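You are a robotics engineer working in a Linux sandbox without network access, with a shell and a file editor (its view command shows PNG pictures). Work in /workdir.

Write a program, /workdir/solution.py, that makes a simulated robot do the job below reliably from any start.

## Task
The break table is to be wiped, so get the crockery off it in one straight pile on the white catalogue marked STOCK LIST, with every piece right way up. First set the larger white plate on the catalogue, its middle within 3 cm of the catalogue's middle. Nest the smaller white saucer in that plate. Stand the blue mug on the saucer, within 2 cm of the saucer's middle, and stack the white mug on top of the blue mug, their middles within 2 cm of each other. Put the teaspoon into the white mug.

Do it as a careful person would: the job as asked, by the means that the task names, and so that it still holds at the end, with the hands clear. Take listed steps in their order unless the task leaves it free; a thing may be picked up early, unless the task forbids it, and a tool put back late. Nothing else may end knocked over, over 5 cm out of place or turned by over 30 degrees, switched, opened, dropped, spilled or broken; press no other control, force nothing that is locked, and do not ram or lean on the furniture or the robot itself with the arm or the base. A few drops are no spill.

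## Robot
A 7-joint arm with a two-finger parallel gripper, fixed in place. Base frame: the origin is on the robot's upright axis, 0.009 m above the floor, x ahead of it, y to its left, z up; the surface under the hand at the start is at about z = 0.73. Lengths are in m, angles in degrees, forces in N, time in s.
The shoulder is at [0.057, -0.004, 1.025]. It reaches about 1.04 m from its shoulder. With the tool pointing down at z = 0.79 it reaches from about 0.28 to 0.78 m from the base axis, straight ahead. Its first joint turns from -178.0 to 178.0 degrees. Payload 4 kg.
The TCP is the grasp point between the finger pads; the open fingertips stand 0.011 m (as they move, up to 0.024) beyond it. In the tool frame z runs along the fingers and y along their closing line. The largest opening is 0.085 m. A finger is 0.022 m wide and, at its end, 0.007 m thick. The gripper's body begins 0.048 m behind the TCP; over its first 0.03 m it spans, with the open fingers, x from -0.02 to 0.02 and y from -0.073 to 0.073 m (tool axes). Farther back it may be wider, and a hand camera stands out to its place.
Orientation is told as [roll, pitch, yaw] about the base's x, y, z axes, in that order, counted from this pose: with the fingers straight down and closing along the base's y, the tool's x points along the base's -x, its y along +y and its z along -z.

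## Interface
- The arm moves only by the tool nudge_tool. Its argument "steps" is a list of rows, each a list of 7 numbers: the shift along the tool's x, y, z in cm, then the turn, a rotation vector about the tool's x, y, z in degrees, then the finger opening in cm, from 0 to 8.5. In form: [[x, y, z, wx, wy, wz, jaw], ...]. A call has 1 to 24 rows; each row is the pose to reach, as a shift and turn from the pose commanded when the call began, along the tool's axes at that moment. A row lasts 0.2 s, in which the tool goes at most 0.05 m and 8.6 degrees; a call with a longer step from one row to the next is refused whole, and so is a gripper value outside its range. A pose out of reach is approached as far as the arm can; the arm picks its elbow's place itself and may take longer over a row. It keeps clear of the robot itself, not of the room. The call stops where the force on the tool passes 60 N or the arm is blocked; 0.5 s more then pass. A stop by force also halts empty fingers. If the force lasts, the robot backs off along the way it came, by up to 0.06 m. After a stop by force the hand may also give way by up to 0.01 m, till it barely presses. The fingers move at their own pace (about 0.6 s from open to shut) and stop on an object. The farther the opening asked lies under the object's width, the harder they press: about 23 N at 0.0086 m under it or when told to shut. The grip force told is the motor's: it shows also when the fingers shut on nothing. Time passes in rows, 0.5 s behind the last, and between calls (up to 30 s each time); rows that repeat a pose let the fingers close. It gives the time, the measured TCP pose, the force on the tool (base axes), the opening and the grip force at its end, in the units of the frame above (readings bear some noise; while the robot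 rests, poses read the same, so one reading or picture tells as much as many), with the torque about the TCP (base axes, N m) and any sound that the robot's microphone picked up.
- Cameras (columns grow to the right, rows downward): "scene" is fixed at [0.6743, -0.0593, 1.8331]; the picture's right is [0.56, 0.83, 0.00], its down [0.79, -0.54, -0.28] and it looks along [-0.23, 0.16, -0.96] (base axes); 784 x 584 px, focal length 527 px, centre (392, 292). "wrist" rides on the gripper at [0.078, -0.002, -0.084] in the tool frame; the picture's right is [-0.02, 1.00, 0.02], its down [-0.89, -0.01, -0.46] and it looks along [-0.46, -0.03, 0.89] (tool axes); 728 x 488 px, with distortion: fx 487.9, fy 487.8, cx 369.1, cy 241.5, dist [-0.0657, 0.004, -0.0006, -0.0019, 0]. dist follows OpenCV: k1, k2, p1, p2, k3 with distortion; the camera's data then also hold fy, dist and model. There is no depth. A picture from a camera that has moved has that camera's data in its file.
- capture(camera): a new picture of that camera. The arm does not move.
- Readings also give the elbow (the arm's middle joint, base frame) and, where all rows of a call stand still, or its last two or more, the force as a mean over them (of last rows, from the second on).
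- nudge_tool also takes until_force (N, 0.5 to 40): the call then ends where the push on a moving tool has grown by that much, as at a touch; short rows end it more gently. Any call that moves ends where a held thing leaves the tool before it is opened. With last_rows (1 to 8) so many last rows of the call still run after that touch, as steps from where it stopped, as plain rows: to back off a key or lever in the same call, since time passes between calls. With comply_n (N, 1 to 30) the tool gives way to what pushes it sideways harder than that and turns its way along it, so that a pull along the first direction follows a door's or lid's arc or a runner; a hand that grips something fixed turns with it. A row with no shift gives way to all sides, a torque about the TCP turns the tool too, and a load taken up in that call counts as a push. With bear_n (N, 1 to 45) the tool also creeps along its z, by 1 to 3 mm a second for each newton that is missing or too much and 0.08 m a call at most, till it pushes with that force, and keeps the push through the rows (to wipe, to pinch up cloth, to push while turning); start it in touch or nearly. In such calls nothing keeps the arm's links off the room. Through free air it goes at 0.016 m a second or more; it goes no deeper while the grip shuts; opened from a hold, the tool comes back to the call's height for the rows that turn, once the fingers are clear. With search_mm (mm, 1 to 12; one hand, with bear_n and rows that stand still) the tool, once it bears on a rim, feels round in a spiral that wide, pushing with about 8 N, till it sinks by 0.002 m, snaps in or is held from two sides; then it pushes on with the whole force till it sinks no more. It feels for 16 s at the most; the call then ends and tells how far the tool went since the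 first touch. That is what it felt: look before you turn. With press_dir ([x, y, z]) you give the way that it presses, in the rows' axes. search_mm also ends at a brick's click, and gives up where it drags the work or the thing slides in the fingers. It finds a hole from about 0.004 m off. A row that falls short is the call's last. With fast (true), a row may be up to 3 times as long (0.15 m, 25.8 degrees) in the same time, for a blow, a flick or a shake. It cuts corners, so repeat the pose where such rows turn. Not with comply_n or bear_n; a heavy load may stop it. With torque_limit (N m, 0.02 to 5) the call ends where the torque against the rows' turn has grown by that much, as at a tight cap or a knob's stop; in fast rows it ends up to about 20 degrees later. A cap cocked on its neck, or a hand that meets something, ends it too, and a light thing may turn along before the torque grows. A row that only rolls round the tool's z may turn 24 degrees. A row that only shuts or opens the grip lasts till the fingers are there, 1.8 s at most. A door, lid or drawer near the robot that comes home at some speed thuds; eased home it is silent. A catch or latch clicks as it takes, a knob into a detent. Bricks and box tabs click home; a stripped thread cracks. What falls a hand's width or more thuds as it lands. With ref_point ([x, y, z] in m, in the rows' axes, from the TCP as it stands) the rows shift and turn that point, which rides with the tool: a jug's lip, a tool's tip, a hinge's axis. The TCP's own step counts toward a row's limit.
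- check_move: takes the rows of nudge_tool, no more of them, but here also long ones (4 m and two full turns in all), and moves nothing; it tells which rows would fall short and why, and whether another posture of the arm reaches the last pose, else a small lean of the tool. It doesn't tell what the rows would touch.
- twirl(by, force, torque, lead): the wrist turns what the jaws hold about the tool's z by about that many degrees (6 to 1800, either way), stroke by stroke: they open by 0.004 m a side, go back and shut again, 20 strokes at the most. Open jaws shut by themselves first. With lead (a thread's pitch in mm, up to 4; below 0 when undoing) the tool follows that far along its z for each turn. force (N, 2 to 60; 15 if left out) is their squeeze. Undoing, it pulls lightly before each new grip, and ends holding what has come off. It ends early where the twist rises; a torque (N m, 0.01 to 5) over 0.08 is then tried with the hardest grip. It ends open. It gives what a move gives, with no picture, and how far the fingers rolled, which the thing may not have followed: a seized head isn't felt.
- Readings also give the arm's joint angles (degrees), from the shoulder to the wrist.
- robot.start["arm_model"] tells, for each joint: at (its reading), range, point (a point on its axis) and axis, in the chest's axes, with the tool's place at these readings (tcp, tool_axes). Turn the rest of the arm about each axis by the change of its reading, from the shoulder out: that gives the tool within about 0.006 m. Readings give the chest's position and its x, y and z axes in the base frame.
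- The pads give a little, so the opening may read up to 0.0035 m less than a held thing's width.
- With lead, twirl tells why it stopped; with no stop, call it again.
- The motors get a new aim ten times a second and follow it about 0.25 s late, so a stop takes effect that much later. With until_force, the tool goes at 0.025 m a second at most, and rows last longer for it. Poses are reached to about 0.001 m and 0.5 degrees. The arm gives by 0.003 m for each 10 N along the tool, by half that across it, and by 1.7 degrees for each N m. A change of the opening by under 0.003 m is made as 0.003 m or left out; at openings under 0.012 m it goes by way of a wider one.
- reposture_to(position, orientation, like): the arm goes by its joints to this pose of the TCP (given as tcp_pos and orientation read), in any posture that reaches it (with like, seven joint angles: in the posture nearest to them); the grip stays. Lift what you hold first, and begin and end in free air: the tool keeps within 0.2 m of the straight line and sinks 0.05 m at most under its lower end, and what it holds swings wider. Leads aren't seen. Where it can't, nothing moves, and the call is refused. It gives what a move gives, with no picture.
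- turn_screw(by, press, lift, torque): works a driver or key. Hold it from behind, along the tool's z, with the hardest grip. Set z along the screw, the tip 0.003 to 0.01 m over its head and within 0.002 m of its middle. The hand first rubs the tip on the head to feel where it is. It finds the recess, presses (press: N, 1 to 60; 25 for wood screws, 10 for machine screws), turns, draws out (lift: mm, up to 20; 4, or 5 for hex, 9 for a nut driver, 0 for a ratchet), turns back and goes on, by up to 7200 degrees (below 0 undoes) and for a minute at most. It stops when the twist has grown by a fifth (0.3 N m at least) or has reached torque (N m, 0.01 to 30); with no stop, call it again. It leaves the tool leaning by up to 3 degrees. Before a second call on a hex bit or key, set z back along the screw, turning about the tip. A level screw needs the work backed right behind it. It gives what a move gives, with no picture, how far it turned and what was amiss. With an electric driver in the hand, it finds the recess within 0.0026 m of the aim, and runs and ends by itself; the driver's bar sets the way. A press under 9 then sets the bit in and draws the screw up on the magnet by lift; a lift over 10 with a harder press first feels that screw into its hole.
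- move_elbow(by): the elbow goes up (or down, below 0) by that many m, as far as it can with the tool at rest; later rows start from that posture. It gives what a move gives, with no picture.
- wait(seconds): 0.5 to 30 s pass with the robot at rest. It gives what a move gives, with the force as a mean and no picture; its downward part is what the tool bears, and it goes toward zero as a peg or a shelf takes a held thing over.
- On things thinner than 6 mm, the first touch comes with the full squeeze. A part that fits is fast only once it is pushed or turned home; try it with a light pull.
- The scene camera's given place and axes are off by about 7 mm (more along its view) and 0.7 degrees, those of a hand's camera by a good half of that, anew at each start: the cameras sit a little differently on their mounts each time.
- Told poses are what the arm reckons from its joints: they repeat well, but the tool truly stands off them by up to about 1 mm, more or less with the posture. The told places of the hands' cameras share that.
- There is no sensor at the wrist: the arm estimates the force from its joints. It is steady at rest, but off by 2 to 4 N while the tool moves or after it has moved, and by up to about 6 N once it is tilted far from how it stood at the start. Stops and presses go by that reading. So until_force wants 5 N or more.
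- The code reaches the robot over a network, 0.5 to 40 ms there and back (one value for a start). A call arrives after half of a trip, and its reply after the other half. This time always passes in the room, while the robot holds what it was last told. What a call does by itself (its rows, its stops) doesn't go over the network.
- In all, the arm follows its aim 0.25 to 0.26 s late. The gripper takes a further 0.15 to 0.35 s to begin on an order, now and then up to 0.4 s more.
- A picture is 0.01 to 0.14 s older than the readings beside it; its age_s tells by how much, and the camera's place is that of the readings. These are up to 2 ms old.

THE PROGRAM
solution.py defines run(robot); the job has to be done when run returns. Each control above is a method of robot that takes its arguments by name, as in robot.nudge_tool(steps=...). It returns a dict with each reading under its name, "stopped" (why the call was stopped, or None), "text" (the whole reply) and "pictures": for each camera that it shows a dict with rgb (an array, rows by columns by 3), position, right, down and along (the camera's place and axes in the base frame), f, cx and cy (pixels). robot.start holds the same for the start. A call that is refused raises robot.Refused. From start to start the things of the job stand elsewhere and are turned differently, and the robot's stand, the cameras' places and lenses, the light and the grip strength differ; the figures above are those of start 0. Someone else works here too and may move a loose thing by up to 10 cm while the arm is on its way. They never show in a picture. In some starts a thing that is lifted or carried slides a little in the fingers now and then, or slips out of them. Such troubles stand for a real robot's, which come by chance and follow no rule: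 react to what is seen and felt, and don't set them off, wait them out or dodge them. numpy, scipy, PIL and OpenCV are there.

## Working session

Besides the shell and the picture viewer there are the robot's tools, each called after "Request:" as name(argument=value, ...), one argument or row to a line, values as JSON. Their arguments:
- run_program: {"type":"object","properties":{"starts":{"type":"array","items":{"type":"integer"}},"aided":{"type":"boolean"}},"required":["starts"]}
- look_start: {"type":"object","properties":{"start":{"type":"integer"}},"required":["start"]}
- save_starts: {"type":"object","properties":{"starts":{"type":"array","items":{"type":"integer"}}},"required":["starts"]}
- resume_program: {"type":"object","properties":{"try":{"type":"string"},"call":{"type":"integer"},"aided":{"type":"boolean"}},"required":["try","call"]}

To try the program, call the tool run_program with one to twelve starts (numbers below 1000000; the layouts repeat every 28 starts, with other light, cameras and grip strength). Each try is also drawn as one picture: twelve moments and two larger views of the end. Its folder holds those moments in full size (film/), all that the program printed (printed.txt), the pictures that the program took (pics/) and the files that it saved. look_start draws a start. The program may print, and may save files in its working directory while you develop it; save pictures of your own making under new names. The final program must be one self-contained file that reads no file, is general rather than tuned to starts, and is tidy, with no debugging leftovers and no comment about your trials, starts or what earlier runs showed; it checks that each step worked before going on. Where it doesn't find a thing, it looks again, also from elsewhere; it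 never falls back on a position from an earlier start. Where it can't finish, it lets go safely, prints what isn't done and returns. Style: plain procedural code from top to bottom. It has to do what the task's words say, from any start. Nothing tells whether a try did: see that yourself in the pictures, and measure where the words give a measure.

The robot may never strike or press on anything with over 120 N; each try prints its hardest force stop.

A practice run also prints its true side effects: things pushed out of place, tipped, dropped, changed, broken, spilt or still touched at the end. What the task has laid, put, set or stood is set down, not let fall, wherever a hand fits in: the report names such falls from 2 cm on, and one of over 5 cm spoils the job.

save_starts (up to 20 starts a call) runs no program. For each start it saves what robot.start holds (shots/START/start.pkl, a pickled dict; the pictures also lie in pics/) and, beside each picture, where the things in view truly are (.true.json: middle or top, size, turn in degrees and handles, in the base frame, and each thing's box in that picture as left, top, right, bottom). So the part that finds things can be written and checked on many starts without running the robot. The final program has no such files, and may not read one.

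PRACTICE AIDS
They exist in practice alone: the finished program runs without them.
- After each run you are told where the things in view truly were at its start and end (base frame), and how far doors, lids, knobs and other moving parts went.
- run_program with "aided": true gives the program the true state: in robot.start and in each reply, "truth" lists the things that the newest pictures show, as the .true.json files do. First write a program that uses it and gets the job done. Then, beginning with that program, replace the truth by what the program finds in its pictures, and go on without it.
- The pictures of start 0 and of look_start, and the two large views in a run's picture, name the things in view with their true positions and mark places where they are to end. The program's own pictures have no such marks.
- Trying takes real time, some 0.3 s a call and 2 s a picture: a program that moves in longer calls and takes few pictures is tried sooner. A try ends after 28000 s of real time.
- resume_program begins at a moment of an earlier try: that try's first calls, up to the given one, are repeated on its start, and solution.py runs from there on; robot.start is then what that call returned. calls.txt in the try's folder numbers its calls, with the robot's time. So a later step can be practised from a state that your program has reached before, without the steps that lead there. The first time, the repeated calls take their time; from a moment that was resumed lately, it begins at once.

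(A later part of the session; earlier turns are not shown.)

```bash
cd /workdir && ls && wc -l src/*.py dev/*.py && cat src/10_motion.py
```

```text
__pycache__
dev
pics
runs
shots
solution.py
src
src_v1
start0
   331 src/10_motion.py
   353 src/20_vision.py
   148 src/25_shapes.py
   240 src/30_find.py
   289 src/40_job.py
    73 dev/exp1.py
   119 dev/exp2.py
   124 dev/exp3.py
   118 dev/exp4.py
   134 dev/exp5.py
    83 dev/harness.py
    68 dev/lib0.py
    11 dev/m1.py
    23 dev/m2.py
     6 dev/m3.py
    10 dev/mont.py
    23 dev/off.py
     9 dev/show.py
    11 dev/t1.py
    13 dev/t2.py
    20 dev/t3.py
    18 dev/t4.py
    20 dev/t5.py
     5 dev/t6.py
     6 dev/t7.py
    18 dev/t8.py
    12 dev/x1.py
  2285 total
import cv2
import numpy as np
from scipy.spatial.transform import Rotation

UP = np.array([0.0, 0.0, 1.0])
TOOL_DOWN = np.diag([-1.0, 1.0, -1.0])
WIDE_OPEN = 0.085
WRIST_TO_TCP = 0.31
TCP_TO_TIP = 0.0235

# What is known about the robot, and about the things on the table.
arm = {}
world = {}


class Trouble(Exception):
    """A step did not work as it should."""


# ---------------------------------------------------------------- geometry

def unit(v):
    v = np.asarray(v, float)
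    return v / np.maximum(np.linalg.norm(v, axis=-1, keepdims=True), 1e-12)


def heading(degrees):
    """Level unit vector with the given azimuth."""
    a = np.radians(degrees)
    return np.stack([np.cos(a), np.sin(a), np.zeros_like(a)], -1)


def azimuth(v):
    return float(np.degrees(np.arctan2(v[1], v[0])))


def wrap(degrees):
    return (degrees + 180.0) % 360.0 - 180.0


def turn(axis, degrees):
    return Rotation.from_rotvec(unit(axis) * np.radians(degrees)).as_matrix()


def turn_between(a, b):
    """Rotation vector, in degrees and in a's axes, that takes axes a to axes b."""
    return np.degrees(Rotation.from_matrix(a.T @ b).as_rotvec())


def level_gap(a, b):
    return float(np.hypot(a[0] - b[0], a[1] - b[1]))


def hand_axes(towards, lean, roll=0.0):
    """Tool axes with the fingers leaning from straight down towards an azimuth; camera on top at roll 0."""
    return turn(UP, towards) @ turn([0, 1, 0], -lean) @ np.diag([1.0, -1.0, -1.0]) @ turn(UP, roll)


def between(a, b, share):
    """The pose that lies a share of the way from pose a to pose b."""
    spin = Rotation.from_rotvec(np.radians(turn_between(a[1], b[1])) * share).as_matrix()
    return a[0] + (b[0] - a[0]) * share, a[1] @ spin


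# ---------------------------------------------------------------- arm model

def learn_arm(robot):
    start = robot.start
    model = start["arm_model"]
    chest, axes = np.array(start["chest position"]), np.array(start["chest axes"])
    arm.update(robot=robot, reading=start, jaw=WIDE_OPEN,
               points=np.array(model["point"]) @ axes + chest, axes=unit(model["axis"]) @ axes,
               zero=np.radians(model["at"]), limits=np.radians(model["range"]),
               tcp=np.array(model["tcp"]) @ axes + chest, tool=(np.array(model["tool_axes"]) @ axes).T)
    arm["shoulder"] = arm["points"][1]


def tool_pose():
    reading = arm["reading"]
    axes = Rotation.from_euler("xyz", reading["orientation"], degrees=True).as_matrix() @ TOOL_DOWN
    return np.array(reading["tcp_pos"], float), axes


def joints_now():
    return np.radians(arm["reading"]["joint angles"])


def bearing(point):
    """Azimuth of a point as seen from the shoulder."""
    return azimuth(point - arm["shoulder"])


def forward(joints):
    """Tool place, tool axes, joint points and joint axes for a batch of postures."""
    spin, shift = np.tile(np.eye(3), (len(joints), 1, 1)), np.zeros((len(joints), 3))
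    points, axes = [], []
    for point, axis, change in zip(arm["points"], arm["axes"], (joints - arm["zero"]).T):
        points.append(spin @ point + shift)
        axes.append(spin @ axis)
        spin = spin @ Rotation.from_rotvec(change[:, None] * axis).as_matrix()
        shift = points[-1] - spin @ point
    return spin @ arm["tcp"] + shift, spin @ arm["tool"], np.stack(points, 1), np.stack(axes, 1)


def inverse(places, tools, joints, rounds):
    """Postures near the given ones that reach a batch of poses, and which of them do."""
    for _ in range(rounds):
        place, tool, points, axes = forward(joints)
        twist = Rotation.from_matrix(tools @ tool.transpose(0, 2, 1)).as_rotvec()
        error = np.hstack([places - place, 0.3 * twist])
        jacobian = np.concatenate([np.cross(axes, place[:, None] - points), 0.3 * axes], 2)
        normal = jacobian.transpose(0, 2, 1) @ jacobian + 2e-4 * np.eye(6)
        step = (jacobian @ np.linalg.solve(normal, error[..., None]))[..., 0]
        step /= np.maximum(1.0, np.abs(step).max(1, keepdims=True) / 0.45)
        joints = np.clip(joints + step, *arm["limits"].T)
    return joints, np.linalg.norm(error, axis=1) < 0.002


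def hand_balls(jaw):
    """Balls (x, y, z, radius in tool axes) that cover the hand behind its fingertips."""
    side = jaw / 2
    balls = [(0.08, 0, -0.10, 0.036), (0.045, 0, -0.125, 0.03), (0, 0, -0.10, 0.042)]
    balls += [(0, 0, z, 0.048) for z in (-0.15, -0.20, -0.25, -0.31)]
    for sign in (-1, 1):
        balls += [(0, sign * (side + 0.008), -0.025, 0.014), (0, sign * (side * 0.5 + 0.028), -0.065, 0.024)]
    return np.array(balls)


def block(centre, radius, top, along=0.0, half=(0.0, 0.0)):
    """An obstacle that reaches up to a top: a rectangle, lying along an azimuth, widened by a radius."""
    return [centre[0], centre[1], radius, top, along, *half]


def gaps(points, blocks):
    """Distance from each point to the nearest block."""
    x, y, radius, top, along, length, width = np.transpose(blocks)
    offset = (points[..., :1] - x + 1j * (points[..., 1:2] - y)) * np.exp(-1j * np.radians(along))
    aside = np.hypot(np.maximum(np.abs(offset.real) - length, 0), np.maximum(np.abs(offset.imag) - width, 0)) - radius
    above = points[..., 2:] - top
    return (np.hypot(np.maximum(aside, 0), np.maximum(above, 0)) + np.minimum(np.maximum(aside, above), 0)).min(-1)


def hand_gap(places, tools, blocks, jaw):
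    """Least distance from the hand to the blocks, for a batch of poses."""
    balls = hand_balls(jaw)
    return (gaps(places[..., None, :] + balls[:, :3] @ np.swapaxes(tools, -1, -2), blocks) - balls[:, 3]).min(-1)


def clearance(joints, blocks, jaw):
    """Least distance from hand and forearm to the blocks, for a batch of postures."""
    place, tool, points, _ = forward(joints)
    share = np.linspace(0, 0.8, 5)[:, None]
    forearm = points[:, 3:4] * (1 - share) + points[:, 5:6] * share
    return np.minimum(hand_gap(place, tool, blocks, jaw), gaps(forearm, blocks).min(1) - 0.06)


def strain(joints):
    """How awkward postures are: near a joint's end, stretched out, or with the elbow swung aside."""
    room = np.degrees(np.minimum(joints - arm["limits"][:, 0], arm["limits"][:, 1] - joints))
    wanted = np.array([50, 30, 50, 18, 40, 20, 35])
    cost = 4 * (np.maximum(0, 1 - room / wanted) ** 2).sum(1)
    cost += 4 * np.maximum(0, 1 - np.degrees(joints[:, 3]) / 50) ** 2
    cost += 0.6 * np.maximum(0, 1 - np.abs(np.degrees(joints[:, 5])) / 20) ** 2
    points = forward(joints)[2] - arm["shoulder"]
    swing = (unit(np.cross(points[:, 5], UP)) * points[:, 3]).sum(1)
    return cost + (swing / 0.25) ** 2


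def follow(joints, places, tools, blocks, jaw):
    """Lead postures along routes in thought: the cost of each route, and its last posture."""
    joints, cost, worst = joints.copy(), np.zeros(len(joints)), np.zeros(len(joints))
    for k in range(places.shape[1]):
        live = np.flatnonzero(np.isfinite(cost))
        if not len(live):
            break
        after, reached = inverse(places[live, k], tools[live, k], joints[live], 7)
        gap = clearance(after, blocks, jaw)
        worst[live] = np.maximum(worst[live], strain(after) + 2 * np.maximum(0, 1 - gap / 0.025) ** 2)
        cost[live] += np.where(reached & (gap > 0), 0.3 * np.abs(after - joints[live]).max(1) ** 2, np.inf)
        joints[live] = after
    return cost + worst, joints


def has_room(pose, blocks, jaw):
    """Whether a pose is within the arm's length, and the hand clear of the blocks there."""
    wrist = pose[0] - WRIST_TO_TCP * pose[1][:, 2]
    return np.linalg.norm(wrist - arm["shoulder"]) < 0.73 and hand_gap(*pose, blocks, jaw) > 0


def filled_in(route, count):
    """A route with so many more poses, put in where its legs are longest."""
    legs = list(zip(route, route[1:]))
    lengths = np.array([np.linalg.norm(b[0] - a[0]) + np.linalg.norm(turn_between(a[1], b[1])) / 300 for a, b in legs])
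    parts = np.ones(len(legs), int)
    for _ in range(count):
        parts[np.argmax(lengths / parts)] += 1
    return route[:1] + [between(a, b, (k + 1) / n) for (a, b), n in zip(legs, parts) for k in range(n)]


def best_route(routes, penalties, blocks, jaw):
    """Index and first posture of the handiest of some equally long lists of poses."""
    hopeful, places, tools = [], [], []
    for k in np.argsort(penalties):
        if len(hopeful) < 100 and all(has_room(pose, blocks, jaw) for pose in routes[k]):
            poses = filled_in(routes[k], 2 * len(routes[k]) - 2)
            hopeful.append(k)
            places.append([pose[0] for pose in poses])
            tools.append([pose[1] for pose in poses])
    if not hopeful:
        raise Trouble("no room for the hand")
    wrists = np.radians([[0, 50, 0], [0, -50, 0], [80, 50, -80], [-80, 50, 80], [80, -50, -80], [-80, -50, 80],
                         [0, 60, 140], [0, 60, -140]])
    owner, places, tools = (np.repeat(values, len(wrists), 0) for values in (hopeful, places, tools))
    reach = places[:, 0] - WRIST_TO_TCP * tools[:, 0, :, 2] - arm["shoulder"]
    joints = np.zeros((len(owner), 7))
    joints[:, 0] = np.arctan2(reach[:, 1], reach[:, 0])
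    joints[:, 1], joints[:, 3] = np.radians(30), np.radians(95)
    joints[:, 4:] = np.tile(wrists, (len(hopeful), 1))
    joints, reached = inverse(places[:, 0], tools[:, 0], joints, 20)
    cost = np.full(len(owner), np.inf)
    cost[reached] = follow(joints[reached], places[reached], tools[reached], blocks, jaw)[0]
    cost += np.asarray(penalties, float)[owner] + 0.05 * np.abs(joints - joints_now()).max(1)
    best = int(np.argmin(cost))
    if not np.isfinite(cost[best]):
        raise Trouble("no free way for the arm")
    return int(owner[best]), joints[best]


# ---------------------------------------------------------------- moving

def send(poses, jaws=None, **options):
    """Run poses as rows; returns why the arm stopped early, or None."""
    jaws = [arm["jaw"]] * len(poses) if jaws is None else jaws
    for k in range(0, len(poses), 24):
        place, axes = tool_pose()
        rows = [[float(v) for v in (*(axes.T @ (p - place) * 100), *turn_between(axes, a), jaw * 100)]
                for (p, a), jaw in zip(poses[k:k + 24], jaws[k:k + 24])]
        arm["reading"] = arm["robot"].nudge_tool(steps=rows, **options)
        arm["jaw"] = rows[-1][6] / 100
        if arm["reading"]["stopped"]:
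            return arm["reading"]["stopped"]
    return None


def glide(route, stride=0.04, swing=7.0, **options):
    """Go through the poses of a route, with a soft start and end."""
    route = [tool_pose()] + list(route)
    lengths = [max(np.linalg.norm(b[0] - a[0]) / stride, np.linalg.norm(turn_between(a[1], b[1])) / swing, 1e-6)
               for a, b in zip(route, route[1:])]
    marks = np.r_[0, np.cumsum(lengths)]
    calls = int(np.ceil(marks[-1] / 21))
    count = int(np.ceil(marks[-1] / calls)) + 3
    pace = np.tile(np.minimum(4, np.minimum(np.arange(count) + 1, count - np.arange(count))), calls)
    poses = []
    for at in np.interp(np.cumsum(pace) / pace.sum() * marks[-1], marks, np.arange(len(marks))):
        leg = min(int(at), len(lengths) - 1)
        poses.append(between(route[leg], route[leg + 1], at - leg))
    return send(poses, **options)


def creep(shift, stride=0.001, force=5.0):
    """Shift the tool slowly until it touches something; tells whether it did."""
    place, axes = tool_pose()
    count = max(1, int(np.ceil(np.linalg.norm(shift) / stride)))
    return bool(send([(place + shift * (k + 1) / count, axes) for k in range(count)], until_force=force))


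def set_jaw(opening):
    send([tool_pose()] * 3, [opening] * 3)


def reposture(pose, posture):
    angles = Rotation.from_matrix(pose[1] @ TOOL_DOWN).as_euler("xyz", degrees=True)
    arm["reading"] = arm["robot"].reposture_to(position=pose[0].tolist(), orientation=angles.tolist(),
                                               like=np.degrees(posture).tolist())


def way_is_free(route, blocks, posture=None):
    """Whether the arm can glide along a route from where it is, ending near the given posture."""
    route, poses = [tool_pose()] + route, []
    for a, b in zip(route, route[1:]):
        count = 1 + int(max(np.linalg.norm(b[0] - a[0]) / 0.04, np.linalg.norm(turn_between(a[1], b[1])) / 12))
        poses += [between(a, b, (k + 1) / count) for k in range(count)]
    places, tools = np.array([[pose[0] for pose in poses]]), np.array([[pose[1] for pose in poses]])
    tips = places[0, :-1] + TCP_TO_TIP * tools[0, :-1, :, 2]
    if (gaps(tips, blocks) < 0.012 + arm["jaw"] / 2).any():
        return False
    cost, last = follow(joints_now()[None], places, tools, blocks, arm["jaw"])
    if posture is None:
        return cost[0] < 5
    allowed = 2.5 + strain(np.array([joints_now(), posture])).max()
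    return cost[0] < allowed and np.abs(last[0] - posture).max() < np.radians(35)


def aloft(pose):
    """A pose above the given one, higher than all on the table and well within reach."""
    place = np.r_[pose[0][:2], max(pose[0][2], world["table"] + 0.39)]
    reach = place - WRIST_TO_TCP * pose[1][:, 2] - arm["shoulder"]
    out = np.hypot(reach[0], reach[1])
    place[:2] += reach[:2] / out * (np.clip(out, 0.3, np.sqrt(max(0.67 ** 2 - reach[2] ** 2, 0.1))) - out)
    return place, pose[1]


def travel(pose, posture, blocks):
    """Bring the tool to a pose through free air: straight if possible, else over the top."""
    for route in ([pose], [aloft(tool_pose()), aloft(pose), pose]):
        if way_is_free(route, blocks, posture):
            glide(route, 0.045, 8.0)
            if has_reached(pose) and np.abs(joints_now() - posture).max() < np.radians(50):
                return
            break
    glide([aloft(tool_pose())], 0.045)
    high = aloft(pose)
    for share in np.linspace(0.2, 1, 5):
        place, axes = between(pose, high, share)
        posture = inverse(place[None], axes[None], posture[None], 8)[0][0]
    try:
        reposture(high, posture)
    except arm["robot"].Refused:
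        towards = bearing((tool_pose()[0] + high[0]) / 2)
        middle = np.r_[(arm["shoulder"] + 0.45 * heading(towards))[:2], world["table"] + 0.42]
        reposture((middle, hand_axes(towards, 15)), np.radians([towards, 5, 0, 85, 0, 75, 0]))
        reposture(high, posture)
    stopped = glide([pose])
    if stopped or not has_reached(pose):
        raise Trouble(f"the arm did not get where it should ({stopped})")


def has_reached(pose):
    place, axes = tool_pose()
    return np.linalg.norm(place - pose[0]) < 0.008 and np.linalg.norm(turn_between(axes, pose[1])) < 3
```

```bash
cd /workdir && cat src/20_vision.py
```

```text
# ---------------------------------------------------------------- cameras

CAMERAS = ("wrist", "scene")
# How far the cameras may sit off their told place (m) and axes (rad).
MOUNT_DOUBT = np.repeat([0.004, 0.007, 0.008, 0.012], 3)


def forget_mounts():
    arm["mounts"], arm["mount spread"] = np.zeros(12), np.diag(MOUNT_DOUBT)


def camera_pose(view, mounts=None):
    """Place and axes (right, down, along) of a view's camera, corrected for how it sits on its mount."""
    error = (arm["mounts"] if mounts is None else mounts).reshape(2, 6)[CAMERAS.index(view["camera"])]
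    return view["position"] + view["axes"] @ error[:3], view["axes"] @ cv2.Rodrigues(error[3:])[0]


def project(view, points, mounts=None):
    place, axes = camera_pose(view, mounts)
    local = (points - place) @ axes
    depth = np.maximum(local[..., 2], 0.005)
    x, y = local[..., 0] / depth, local[..., 1] / depth
    k1, k2, p1, p2, k3 = view.get("dist", np.zeros(5))
    r2 = np.minimum(x * x + y * y, 1.6)
    gain = 1 + r2 * (k1 + r2 * (k2 + r2 * k3)) + 2 * p1 * np.clip(y, -1, 1) + 2 * p2 * np.clip(x, -1, 1)
    return np.stack([view["cx"] + view["f"] * (x * gain + p2 * r2),
                     view["cy"] + view.get("fy", view["f"]) * (y * gain + p1 * r2)], -1)


def pixels_per_metre(view, point):
    return view["f"] / max((point - view["position"]) @ view["along"], 0.03)


def sample(image, pixels):
    """Values of an image at pixel places; zero outside it."""
    flat = pixels.reshape(-1, pixels.shape[-2], 2).astype(np.float32)
    return cv2.remap(image, flat, None, cv2.INTER_LINEAR).reshape(pixels.shape[:-1] + image.shape[2:])


def robot_free_mask(view):
    """1 where the picture is not covered by the robot itself."""
    free = np.ones(view["rgb"].shape[:2], np.float32)
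    cv2.rectangle(free, (0, 0), (free.shape[1] - 1, free.shape[0] - 1), 0, 6)
    place, axes = tool_pose()
    side = arm["reading"]["opening"] / 2
    tip = TCP_TO_TIP - 0.012 * (2 * side / WIDE_OPEN) ** 2
    finger = [(0.013, side - 0.001, tip + 0.003), (0.013, side + 0.012, tip + 0.003),
              (0.013, side - 0.001, -0.04), (0.013, side + 0.024, -0.04)]
    links = [(0.021, side, tip - 0.036), (0.021, side + 0.034, tip - 0.042), (0.021, 0, -0.06), (0.021, 0.08, -0.06)]
    for part in (finger, links):
        for sign in (-1, 1):
            corners = np.array([(edge * x, sign * y, z) for x, y, z in part for edge in (-1, 1)])
            cv2.fillConvexPoly(free, cv2.convexHull(project(view, place + corners @ axes.T).astype(np.int32)), 0)
    if view["camera"] == "scene":
        joints = forward(joints_now()[None])[2][0]
        balls = [(place + axes @ ball[:3], ball[3]) for ball in hand_balls(2 * side)]
        balls += [(a + (b - a) * share, 0.056) for a, b in zip(joints, joints[1:6]) for share in np.linspace(0, 1, 8)]
        for centre, radius in balls:
            column, row = project(view, centre)
            cv2.circle(free, (int(column), int(row)), int(radius * pixels_per_metre(view, centre)), 0, -1)
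    return free


def take_view(camera):
    """A new picture, with what the searches need of it."""
    view = dict(arm["robot"].capture(camera=camera)["pictures"][camera], camera=camera, slopes={})
    view["axes"] = Rotation.from_matrix(np.column_stack([view["right"], view["down"], view["along"]])).as_matrix()
    colour = cv2.GaussianBlur(view["rgb"].astype(np.float32), (0, 0), 0.9) + 25
    view["light"] = np.log(colour[..., :2].mean(2))
    tint = np.log(colour[..., [0, 2]] / colour[..., [1, 0]])
    tint -= np.median(tint[view["light"] >= np.percentile(view["light"], 60)], axis=0)
    view["red"], view["blue"] = tint[..., 0].copy(), tint[..., 1].copy()
    view["grey"] = ((view["red"] < 0.4) & (view["blue"] < 0.22)).astype(np.float32)
    view["free"] = robot_free_mask(view)
    view["grain"] = max(0.004, float(np.percentile(np.linalg.norm(gradient(view["light"]), axis=2), 35)))
    return view


# ---------------------------------------------------------------- image measures

def gradient(image):
    return np.dstack([cv2.Sobel(image, cv2.CV_32F, 1, 0), cv2.Sobel(image, cv2.CV_32F, 0, 1)]) / 8


def edge_field(image, faint):
    """Gradient vectors, of length near 1 on any edge well above the faint level."""
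    slope = gradient(image)
    return slope / np.sqrt((slope ** 2).sum(2, keepdims=True) + np.float32(faint ** 2))


def edge_agreement(view, points, outward, blur):
    """Per outline point: how clearly the picture brightens outwards there (-1 to 1), and whether it shows."""
    if blur not in view["slopes"]:
        smooth = cv2.GaussianBlur(view["light"], (0, 0), blur)
        view["slopes"][blur] = edge_field(smooth, 3 * view["grain"] / (0.5 + blur))
    pixels = project(view, points)
    along = np.gradient(pixels, axis=-2)
    normal = unit(along[..., ::-1] * [1, -1])
    normal *= np.sign((normal * (project(view, points + 0.001 * outward) - pixels)).sum(-1, keepdims=True))
    slope = sample(view["slopes"][blur], pixels)
    return (slope * normal).sum(-1) ** 3 / ((slope ** 2).sum(-1) + 1e-6), sample(view["free"], pixels)


def plane_view(view, image, origin, axes, half, step):
    """An image resampled on a square in the x-y plane of the axes, and where that is seen."""
    ticks = np.arange(-half, half + 1) * step
    pixels = project(view, origin + ticks[None, :, None] * axes[:, 0] + ticks[:, None, None] * axes[:, 1])
    return sample(image, pixels), sample(view["free"], pixels) > 0.99


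def shrunk(view, image, point, step):
    """An image smoothed for being resampled in steps of that size near a point."""
    blur = 0.45 * step * pixels_per_metre(view, point)
    return cv2.GaussianBlur(image, (0, 0), blur) if blur > 0.8 else image


def polish(score, start, spread, rounds=12, count=160):
    """Parameters near the start that maximise a score, by narrowing random trials."""
    random = np.random.default_rng(0)
    best, root = np.array(start, float), np.diag(spread)
    for _ in range(rounds):
        trials = np.vstack([best, best + random.standard_normal((count, len(best))) @ root.T])
        leaders = trials[np.argsort(-score(trials))[:count // 8]]
        scatter = (leaders - best).T @ (leaders - best) / len(leaders)
        root = np.linalg.cholesky(0.75 * scatter + 0.15 * root @ root.T)
        best = leaders[:3].mean(0)
    return best


# ---------------------------------------------------------------- rims of the crockery

# Usual proportions; the true size of each piece is measured. "edges" tells at which distances from the
# rim's line the picture brightens (+) or darkens (-) outwards, "seat" how far under the rim the next piece stands.
CROCKERY = {
    "plate": dict(radius=0.1002, height=0.020, seat=0.014, edges=[(0.0, -1.0)]),
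    "saucer": dict(radius=0.0752, height=0.020, seat=0.014, edges=[(0.0, -1.0)]),
    "blue mug": dict(radius=0.0374, height=0.095, seat=0.003, edges=[(-0.0014, 0.4), (0.0014, -0.6)]),
    "white mug": dict(radius=0.0382, height=0.095, seat=0.003, edges=[(-0.002, 0.7), (0.002, -0.3)]),
}
# The dark line round the floor inside a mug.
MUG_FLOOR = dict(radius=0.0315, depth=0.081, edges=[(-0.0009, -0.7), (0.0009, 0.7)])


def is_mug(name):
    return name.endswith("mug")


def size_of(piece):
    return piece["radius"] / CROCKERY[piece["name"]]["radius"]


def height_of(piece):
    return CROCKERY[piece["name"]]["height"] * size_of(piece)


def foot_of(piece):
    return piece["centre"] - piece["axes"][:, 2] * height_of(piece)


def tilt_of(thing):
    return float(np.degrees(np.arccos(np.clip(thing["axes"][2, 2], -1, 1))))


def new_piece(name, centre, axes, radius):
    """A piece of crockery: the middle of its rim, and axes with z out of its mouth and x towards any handle."""
    return dict(name=name, centre=centre, axes=axes, radius=radius, oval=np.zeros(2))


def rim_points(piece, degrees, floor=False):
    """Points round the rim of a piece, or round its floor."""
    radius, depth = (MUG_FLOOR["radius"], MUG_FLOOR["depth"]) if floor else (CROCKERY[piece["name"]]["radius"], 0.0)
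    points = heading(degrees) * radius * (1 + heading(2 * degrees)[:, :2] @ piece["oval"])[:, None] - depth * UP
    return piece["centre"] + size_of(piece) * points @ piece["axes"].T


def seen_through_mouth(view, mug, points):
    """Whether the camera can look at these points inside a mug."""
    eye, points = ((place - mug["centre"]) @ mug["axes"] for place in (view["position"], points))
    crossing = eye + (points - eye) * eye[2] / np.maximum(eye[2] - points[..., 2:], 1e-6)
    return np.linalg.norm(crossing, axis=-1) < 0.88 * mug["radius"]


def rim_template(name, radius, cells):
    """What the edge field looks like round a rim that is that many cells in radius."""
    ticks = np.arange(-int(cells * 1.06) - 3, int(cells * 1.06) + 4)
    offset = np.dstack(np.meshgrid(ticks, ticks))
    distance = np.linalg.norm(offset, axis=2)
    template = np.zeros(offset.shape)
    for shift, weight in CROCKERY[name]["edges"]:
        band = np.maximum(0, 1 - np.abs(distance - cells * (1 + shift / radius)))
        template += weight * unit(offset) * (band / band.sum())[..., None]
    return template.astype(np.float32)


def rim_candidates(view, name, radius, around, span, heights, attitudes):
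    """Likely rims (score, piece) within a span of a place, between two heights, for the given axes."""
    step = radius / (30 if is_mug(name) else 22)
    half = int((span + 1.2 * radius) / step)
    light = shrunk(view, view["light"], around, step)
    eye = camera_pose(view)[0]
    nearer = (eye[2] - around[2]) / np.maximum(eye[2] - np.array(heights), 0.05)
    sizes = np.arange(radius / step * nearer[0], min(radius / step * nearer[1], 0.85 * half) + 0.5, 0.8)
    templates = [rim_template(name, radius, cells) for cells in sizes]
    found = []
    for axes in attitudes:
        if unit(eye - around) @ axes[:, 2] < 0.35:
            continue
        flat, seen = plane_view(view, light, around, axes, half, step)
        field = edge_field(flat, 3.5 * view["grain"]) * cv2.erode(seen.astype(np.float32), None)[..., None]
        for cells, template in zip(sizes, templates):
            match = cv2.matchTemplate(field, template, cv2.TM_CCORR)
            for _ in range(2):
                _, score, _, spot = cv2.minMaxLoc(match)
                cv2.circle(match, spot, int(cells / 2), 0, -1)
                middle = around + axes[:, :2] @ (np.array(spot) + len(template) // 2 - half) * step
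                centre = eye + (middle - eye) * radius / (cells * step)
                if heights[0] - 0.015 < centre[2] < heights[1] + 0.015:
                    found.append((score, new_piece(name, centre, axes, radius)))
    distinct = []
    for score, piece in sorted(found, key=lambda entry: -entry[0]):
        if score > 0.13 and all(np.linalg.norm(piece["centre"] - other["centre"]) > radius / 2 for other in distinct):
            distinct.append(piece)
    return distinct


def rim_edges(view, piece, floor, mounts, nudge, reach):
    """Where a picture shows a rim or floor within some pixels of its expected line, and how much of it is in view."""
    degrees = np.arange(0.0, 360.0, 3.0)
    points = rim_points(piece, degrees, floor) + nudge
    pixels = project(view, points, mounts)
    along = unit(np.roll(pixels, -1, 0) - np.roll(pixels, 1, 0))
    normal = along[:, ::-1] * [1, -1]
    normal *= np.sign((normal * (pixels - project(view, points.mean(0), mounts))).sum(1, keepdims=True))
    zoom = view["f"] / np.maximum((points - view["position"]) @ view["along"], 0.03)
    offsets = np.arange(-reach, reach + 0.1, 0.25)
    response = np.zeros((len(degrees), len(offsets)))
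    for shift, weight in (MUG_FLOOR if floor else CROCKERY[piece["name"]])["edges"]:
        line = pixels[:, None] + (offsets + shift * zoom[:, None])[..., None] * normal[:, None]
        width = np.maximum(0.8, (0.0008 if floor else 0.0004) * zoom)[:, None, None] * normal[:, None]
        rise = np.mean([sample(view["light"], line + aside * along[:, None] + width)
                        - sample(view["light"], line + aside * along[:, None] - width)
                        for aside in (-3, -1.5, 0, 1.5, 3)], 0)
        response += weight * np.arcsinh(rise / (3 * view["grain"]))
    response *= sample(view["free"], pixels[:, None] + offsets[:, None] * normal[:, None]) > 0.99
    best = np.argmax(response * (1 - 0.4 * (offsets / reach) ** 2), 1)
    shown = (sample(view["free"], pixels) > 0.99) & (not floor or seen_through_mouth(view, piece, points))
    good = shown & (response[np.arange(len(best)), best] > 0.5)
    return (degrees[good], (pixels + offsets[best, None] * normal)[good], normal[good]), int(shown.sum())


def fit_rim(views, start, shift=0.05, tilt=2.0, size=0.004, pivot=None, reach=10.0, floor=False):
    """Fit a rim, and with it the cameras' mounts, to the edges in some views; for a mug also its floor, if asked.

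    shift (m), tilt (degrees, about the pivot) and size (a share) tell how far off the start may be.
    The result's "support" is, per view and line, the share of the visible line that lies on an edge.
    """
    pivot = start["centre"] if pivot is None else pivot
    lines = [(k, on_floor) for on_floor in (False, True)[:1 + floor] for k in range(len(views))]
    slack = [0.7 + 0.0003 * pixels_per_metre(views[k], start["centre"]) for k, _ in lines]

    def unpack(x):
        spin = cv2.Rodrigues(x[3:6] * np.radians(tilt))[0]
        piece = dict(start, centre=pivot + spin @ (start["centre"] - pivot) + x[:3] * shift, axes=spin @ start["axes"],
                     radius=start["radius"] * (1 + x[6] * size), oval=start["oval"] + x[7:9] * 0.003)
        return piece, arm["mounts"] + arm["mount spread"] @ x[9:21], x[21:].reshape(-1, 3) * 0.0005

    def edges_near(x, width):
        piece, mounts, nudges = unpack(x)
        return [rim_edges(views[k], piece, on_floor, mounts, nudges[k], width * px)
                for (k, on_floor), px in zip(lines, slack)]

    def misses(x):
        piece, mounts, nudges = unpack(x)
        return [((project(views[k], rim_points(piece, degrees, on_floor) + nudges[k], mounts) - pixels)
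                 * normal).sum(1) / px for (k, on_floor), px, ((degrees, pixels, normal), _) in zip(lines, slack, edges)]

    x = np.zeros(21 + 3 * len(views))
    for width in np.geomspace(reach, 2.5, 7):
        edges = edges_near(x, width)
        miss = np.concatenate(misses(x))
        jacobian = np.column_stack([(np.concatenate(misses(x + 1e-3 * e)) - miss) / 1e-3 for e in np.eye(len(x))])
        change = np.zeros(len(x))
        for scale in (0.6, 0.4, 0.25, 0.25):
            weighted = jacobian.T / (1 + ((miss + jacobian @ change) / (scale * width)) ** 2) ** 2
            knowledge = weighted @ jacobian + np.eye(len(x))
            change = -np.linalg.solve(knowledge, weighted @ miss + x)
        x += change
    piece, piece["mounts"], _ = unpack(x)
    piece["mount spread"] = arm["mount spread"] @ np.linalg.cholesky(np.linalg.inv(knowledge)[9:21, 9:21])
    edges = edges_near(x, 3.5)
    piece["support"] = np.array([(np.abs(miss) < 1).sum() / max(edge[1], 40) for miss, edge in zip(misses(x), edges)])
    piece["surprise"] = float(np.linalg.norm(x[9:]))
    return piece


def colour_fits(view, piece):
    """Whether the picture has the piece's colour along its rim."""
    degrees = np.arange(0.0, 360.0, 6.0)
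    shares = (1.05, 1.08, 1.11) if is_mug(piece["name"]) else (0.9,)
    pixels = np.array([project(view, rim_points(dict(piece, radius=piece["radius"] * s), degrees)) for s in shares])
    shown = sample(view["free"], pixels).min(0) > 0.99
    if shown.sum() < 12:
        return False
    blue = np.percentile(sample(view["blue"], pixels).max(0)[shown], 35) > 0.08
    red = np.median(sample(view["red"], pixels)[:, shown]) > 0.25
    return not red and blue == (piece["name"] == "blue mug")


def find_rims(view, name, radius, around, span, heights, attitudes=(np.eye(3),), tilt=3.0):
    """The rims of that kind that one view shows, the clearest first."""
    fits = [fit_rim([view], piece, tilt=tilt, reach=6.0)
            for piece in rim_candidates(view, name, radius, around, span, heights, attitudes)[:5]]
    fits = [piece for piece in fits if piece["support"][0] > 0.55 and colour_fits(view, piece)
            and heights[0] - 0.015 < piece["centre"][2] < heights[1] + 0.015]
    return sorted(fits, key=lambda piece: -piece["support"][0])


def find_handle(views, mug):
    """The mug's axes, turned so that x points to its handle."""
    degrees = np.arange(0.0, 360.0, 2.0)
    out = heading(degrees) @ mug["axes"].T
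    across = np.cross(mug["axes"][:, 2], out)[:, None]
    reach = np.linspace(0.044, 0.072, 15) * size_of(mug)
    depth = np.interp(reach, [0.04, 0.055, 0.066, 0.074], [0.019, 0.018, 0.024, 0.038])
    spine = mug["centre"] + out[:, None] * reach[:, None] - depth[:, None] * mug["axes"][:, 2]
    score = np.zeros(len(degrees))
    for view in views:
        if mug["name"] == "blue mug":
            score += np.clip(sample(view["blue"], project(view, spine)), 0, 0.4).mean(1)
        sides = []
        for sign in (-1, 1):
            rises = [edge_agreement(view, spine + sign * half * across, sign * across, 1.2)
                     for half in (0.005, 0.006, 0.007)]
            sides.append(np.max([(np.abs(rise) * shown).mean(1) for rise, shown in rises], 0))
        score += np.minimum(*sides) + 0.3 * np.maximum(*sides)
    return mug["axes"] @ turn(UP, degrees[np.argmax(score)])


def fit_held(views, expected):
    """Fit a piece in the hand, which may have slid or swung between the pads; None if it doesn't show."""
    place, axes = tool_pose()
    pivot, random, fits = place + 0.012 * axes[:, 2], np.random.default_rng(0), []
    for doubt in np.minimum(np.arange(24) / 6, 1.3):
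        spin = Rotation.from_rotvec(axes @ random.normal(0, [0.04, 0.16, 0.04]) * doubt).as_matrix()
        slide = axes @ random.normal([0, 0, 0.002], [0.004, 0.001, 0.004]) * doubt
        start = dict(expected, centre=pivot + slide + spin @ (expected["centre"] - pivot), axes=spin @ expected["axes"])
        fits.append(fit_rim(views, start, 0.005, 8.0, 0.002, pivot, 14.0, is_mug(expected["name"])))
        if len(fits) > 2 and any(fit["support"][0] > 0.88 and fit["support"][-1] > 0.55 for fit in fits):
            break
    best = max(fits, key=lambda piece: piece["support"][0] + 0.3 * piece["support"][-1])
    return best if best["support"][0] > 0.65 else None
```

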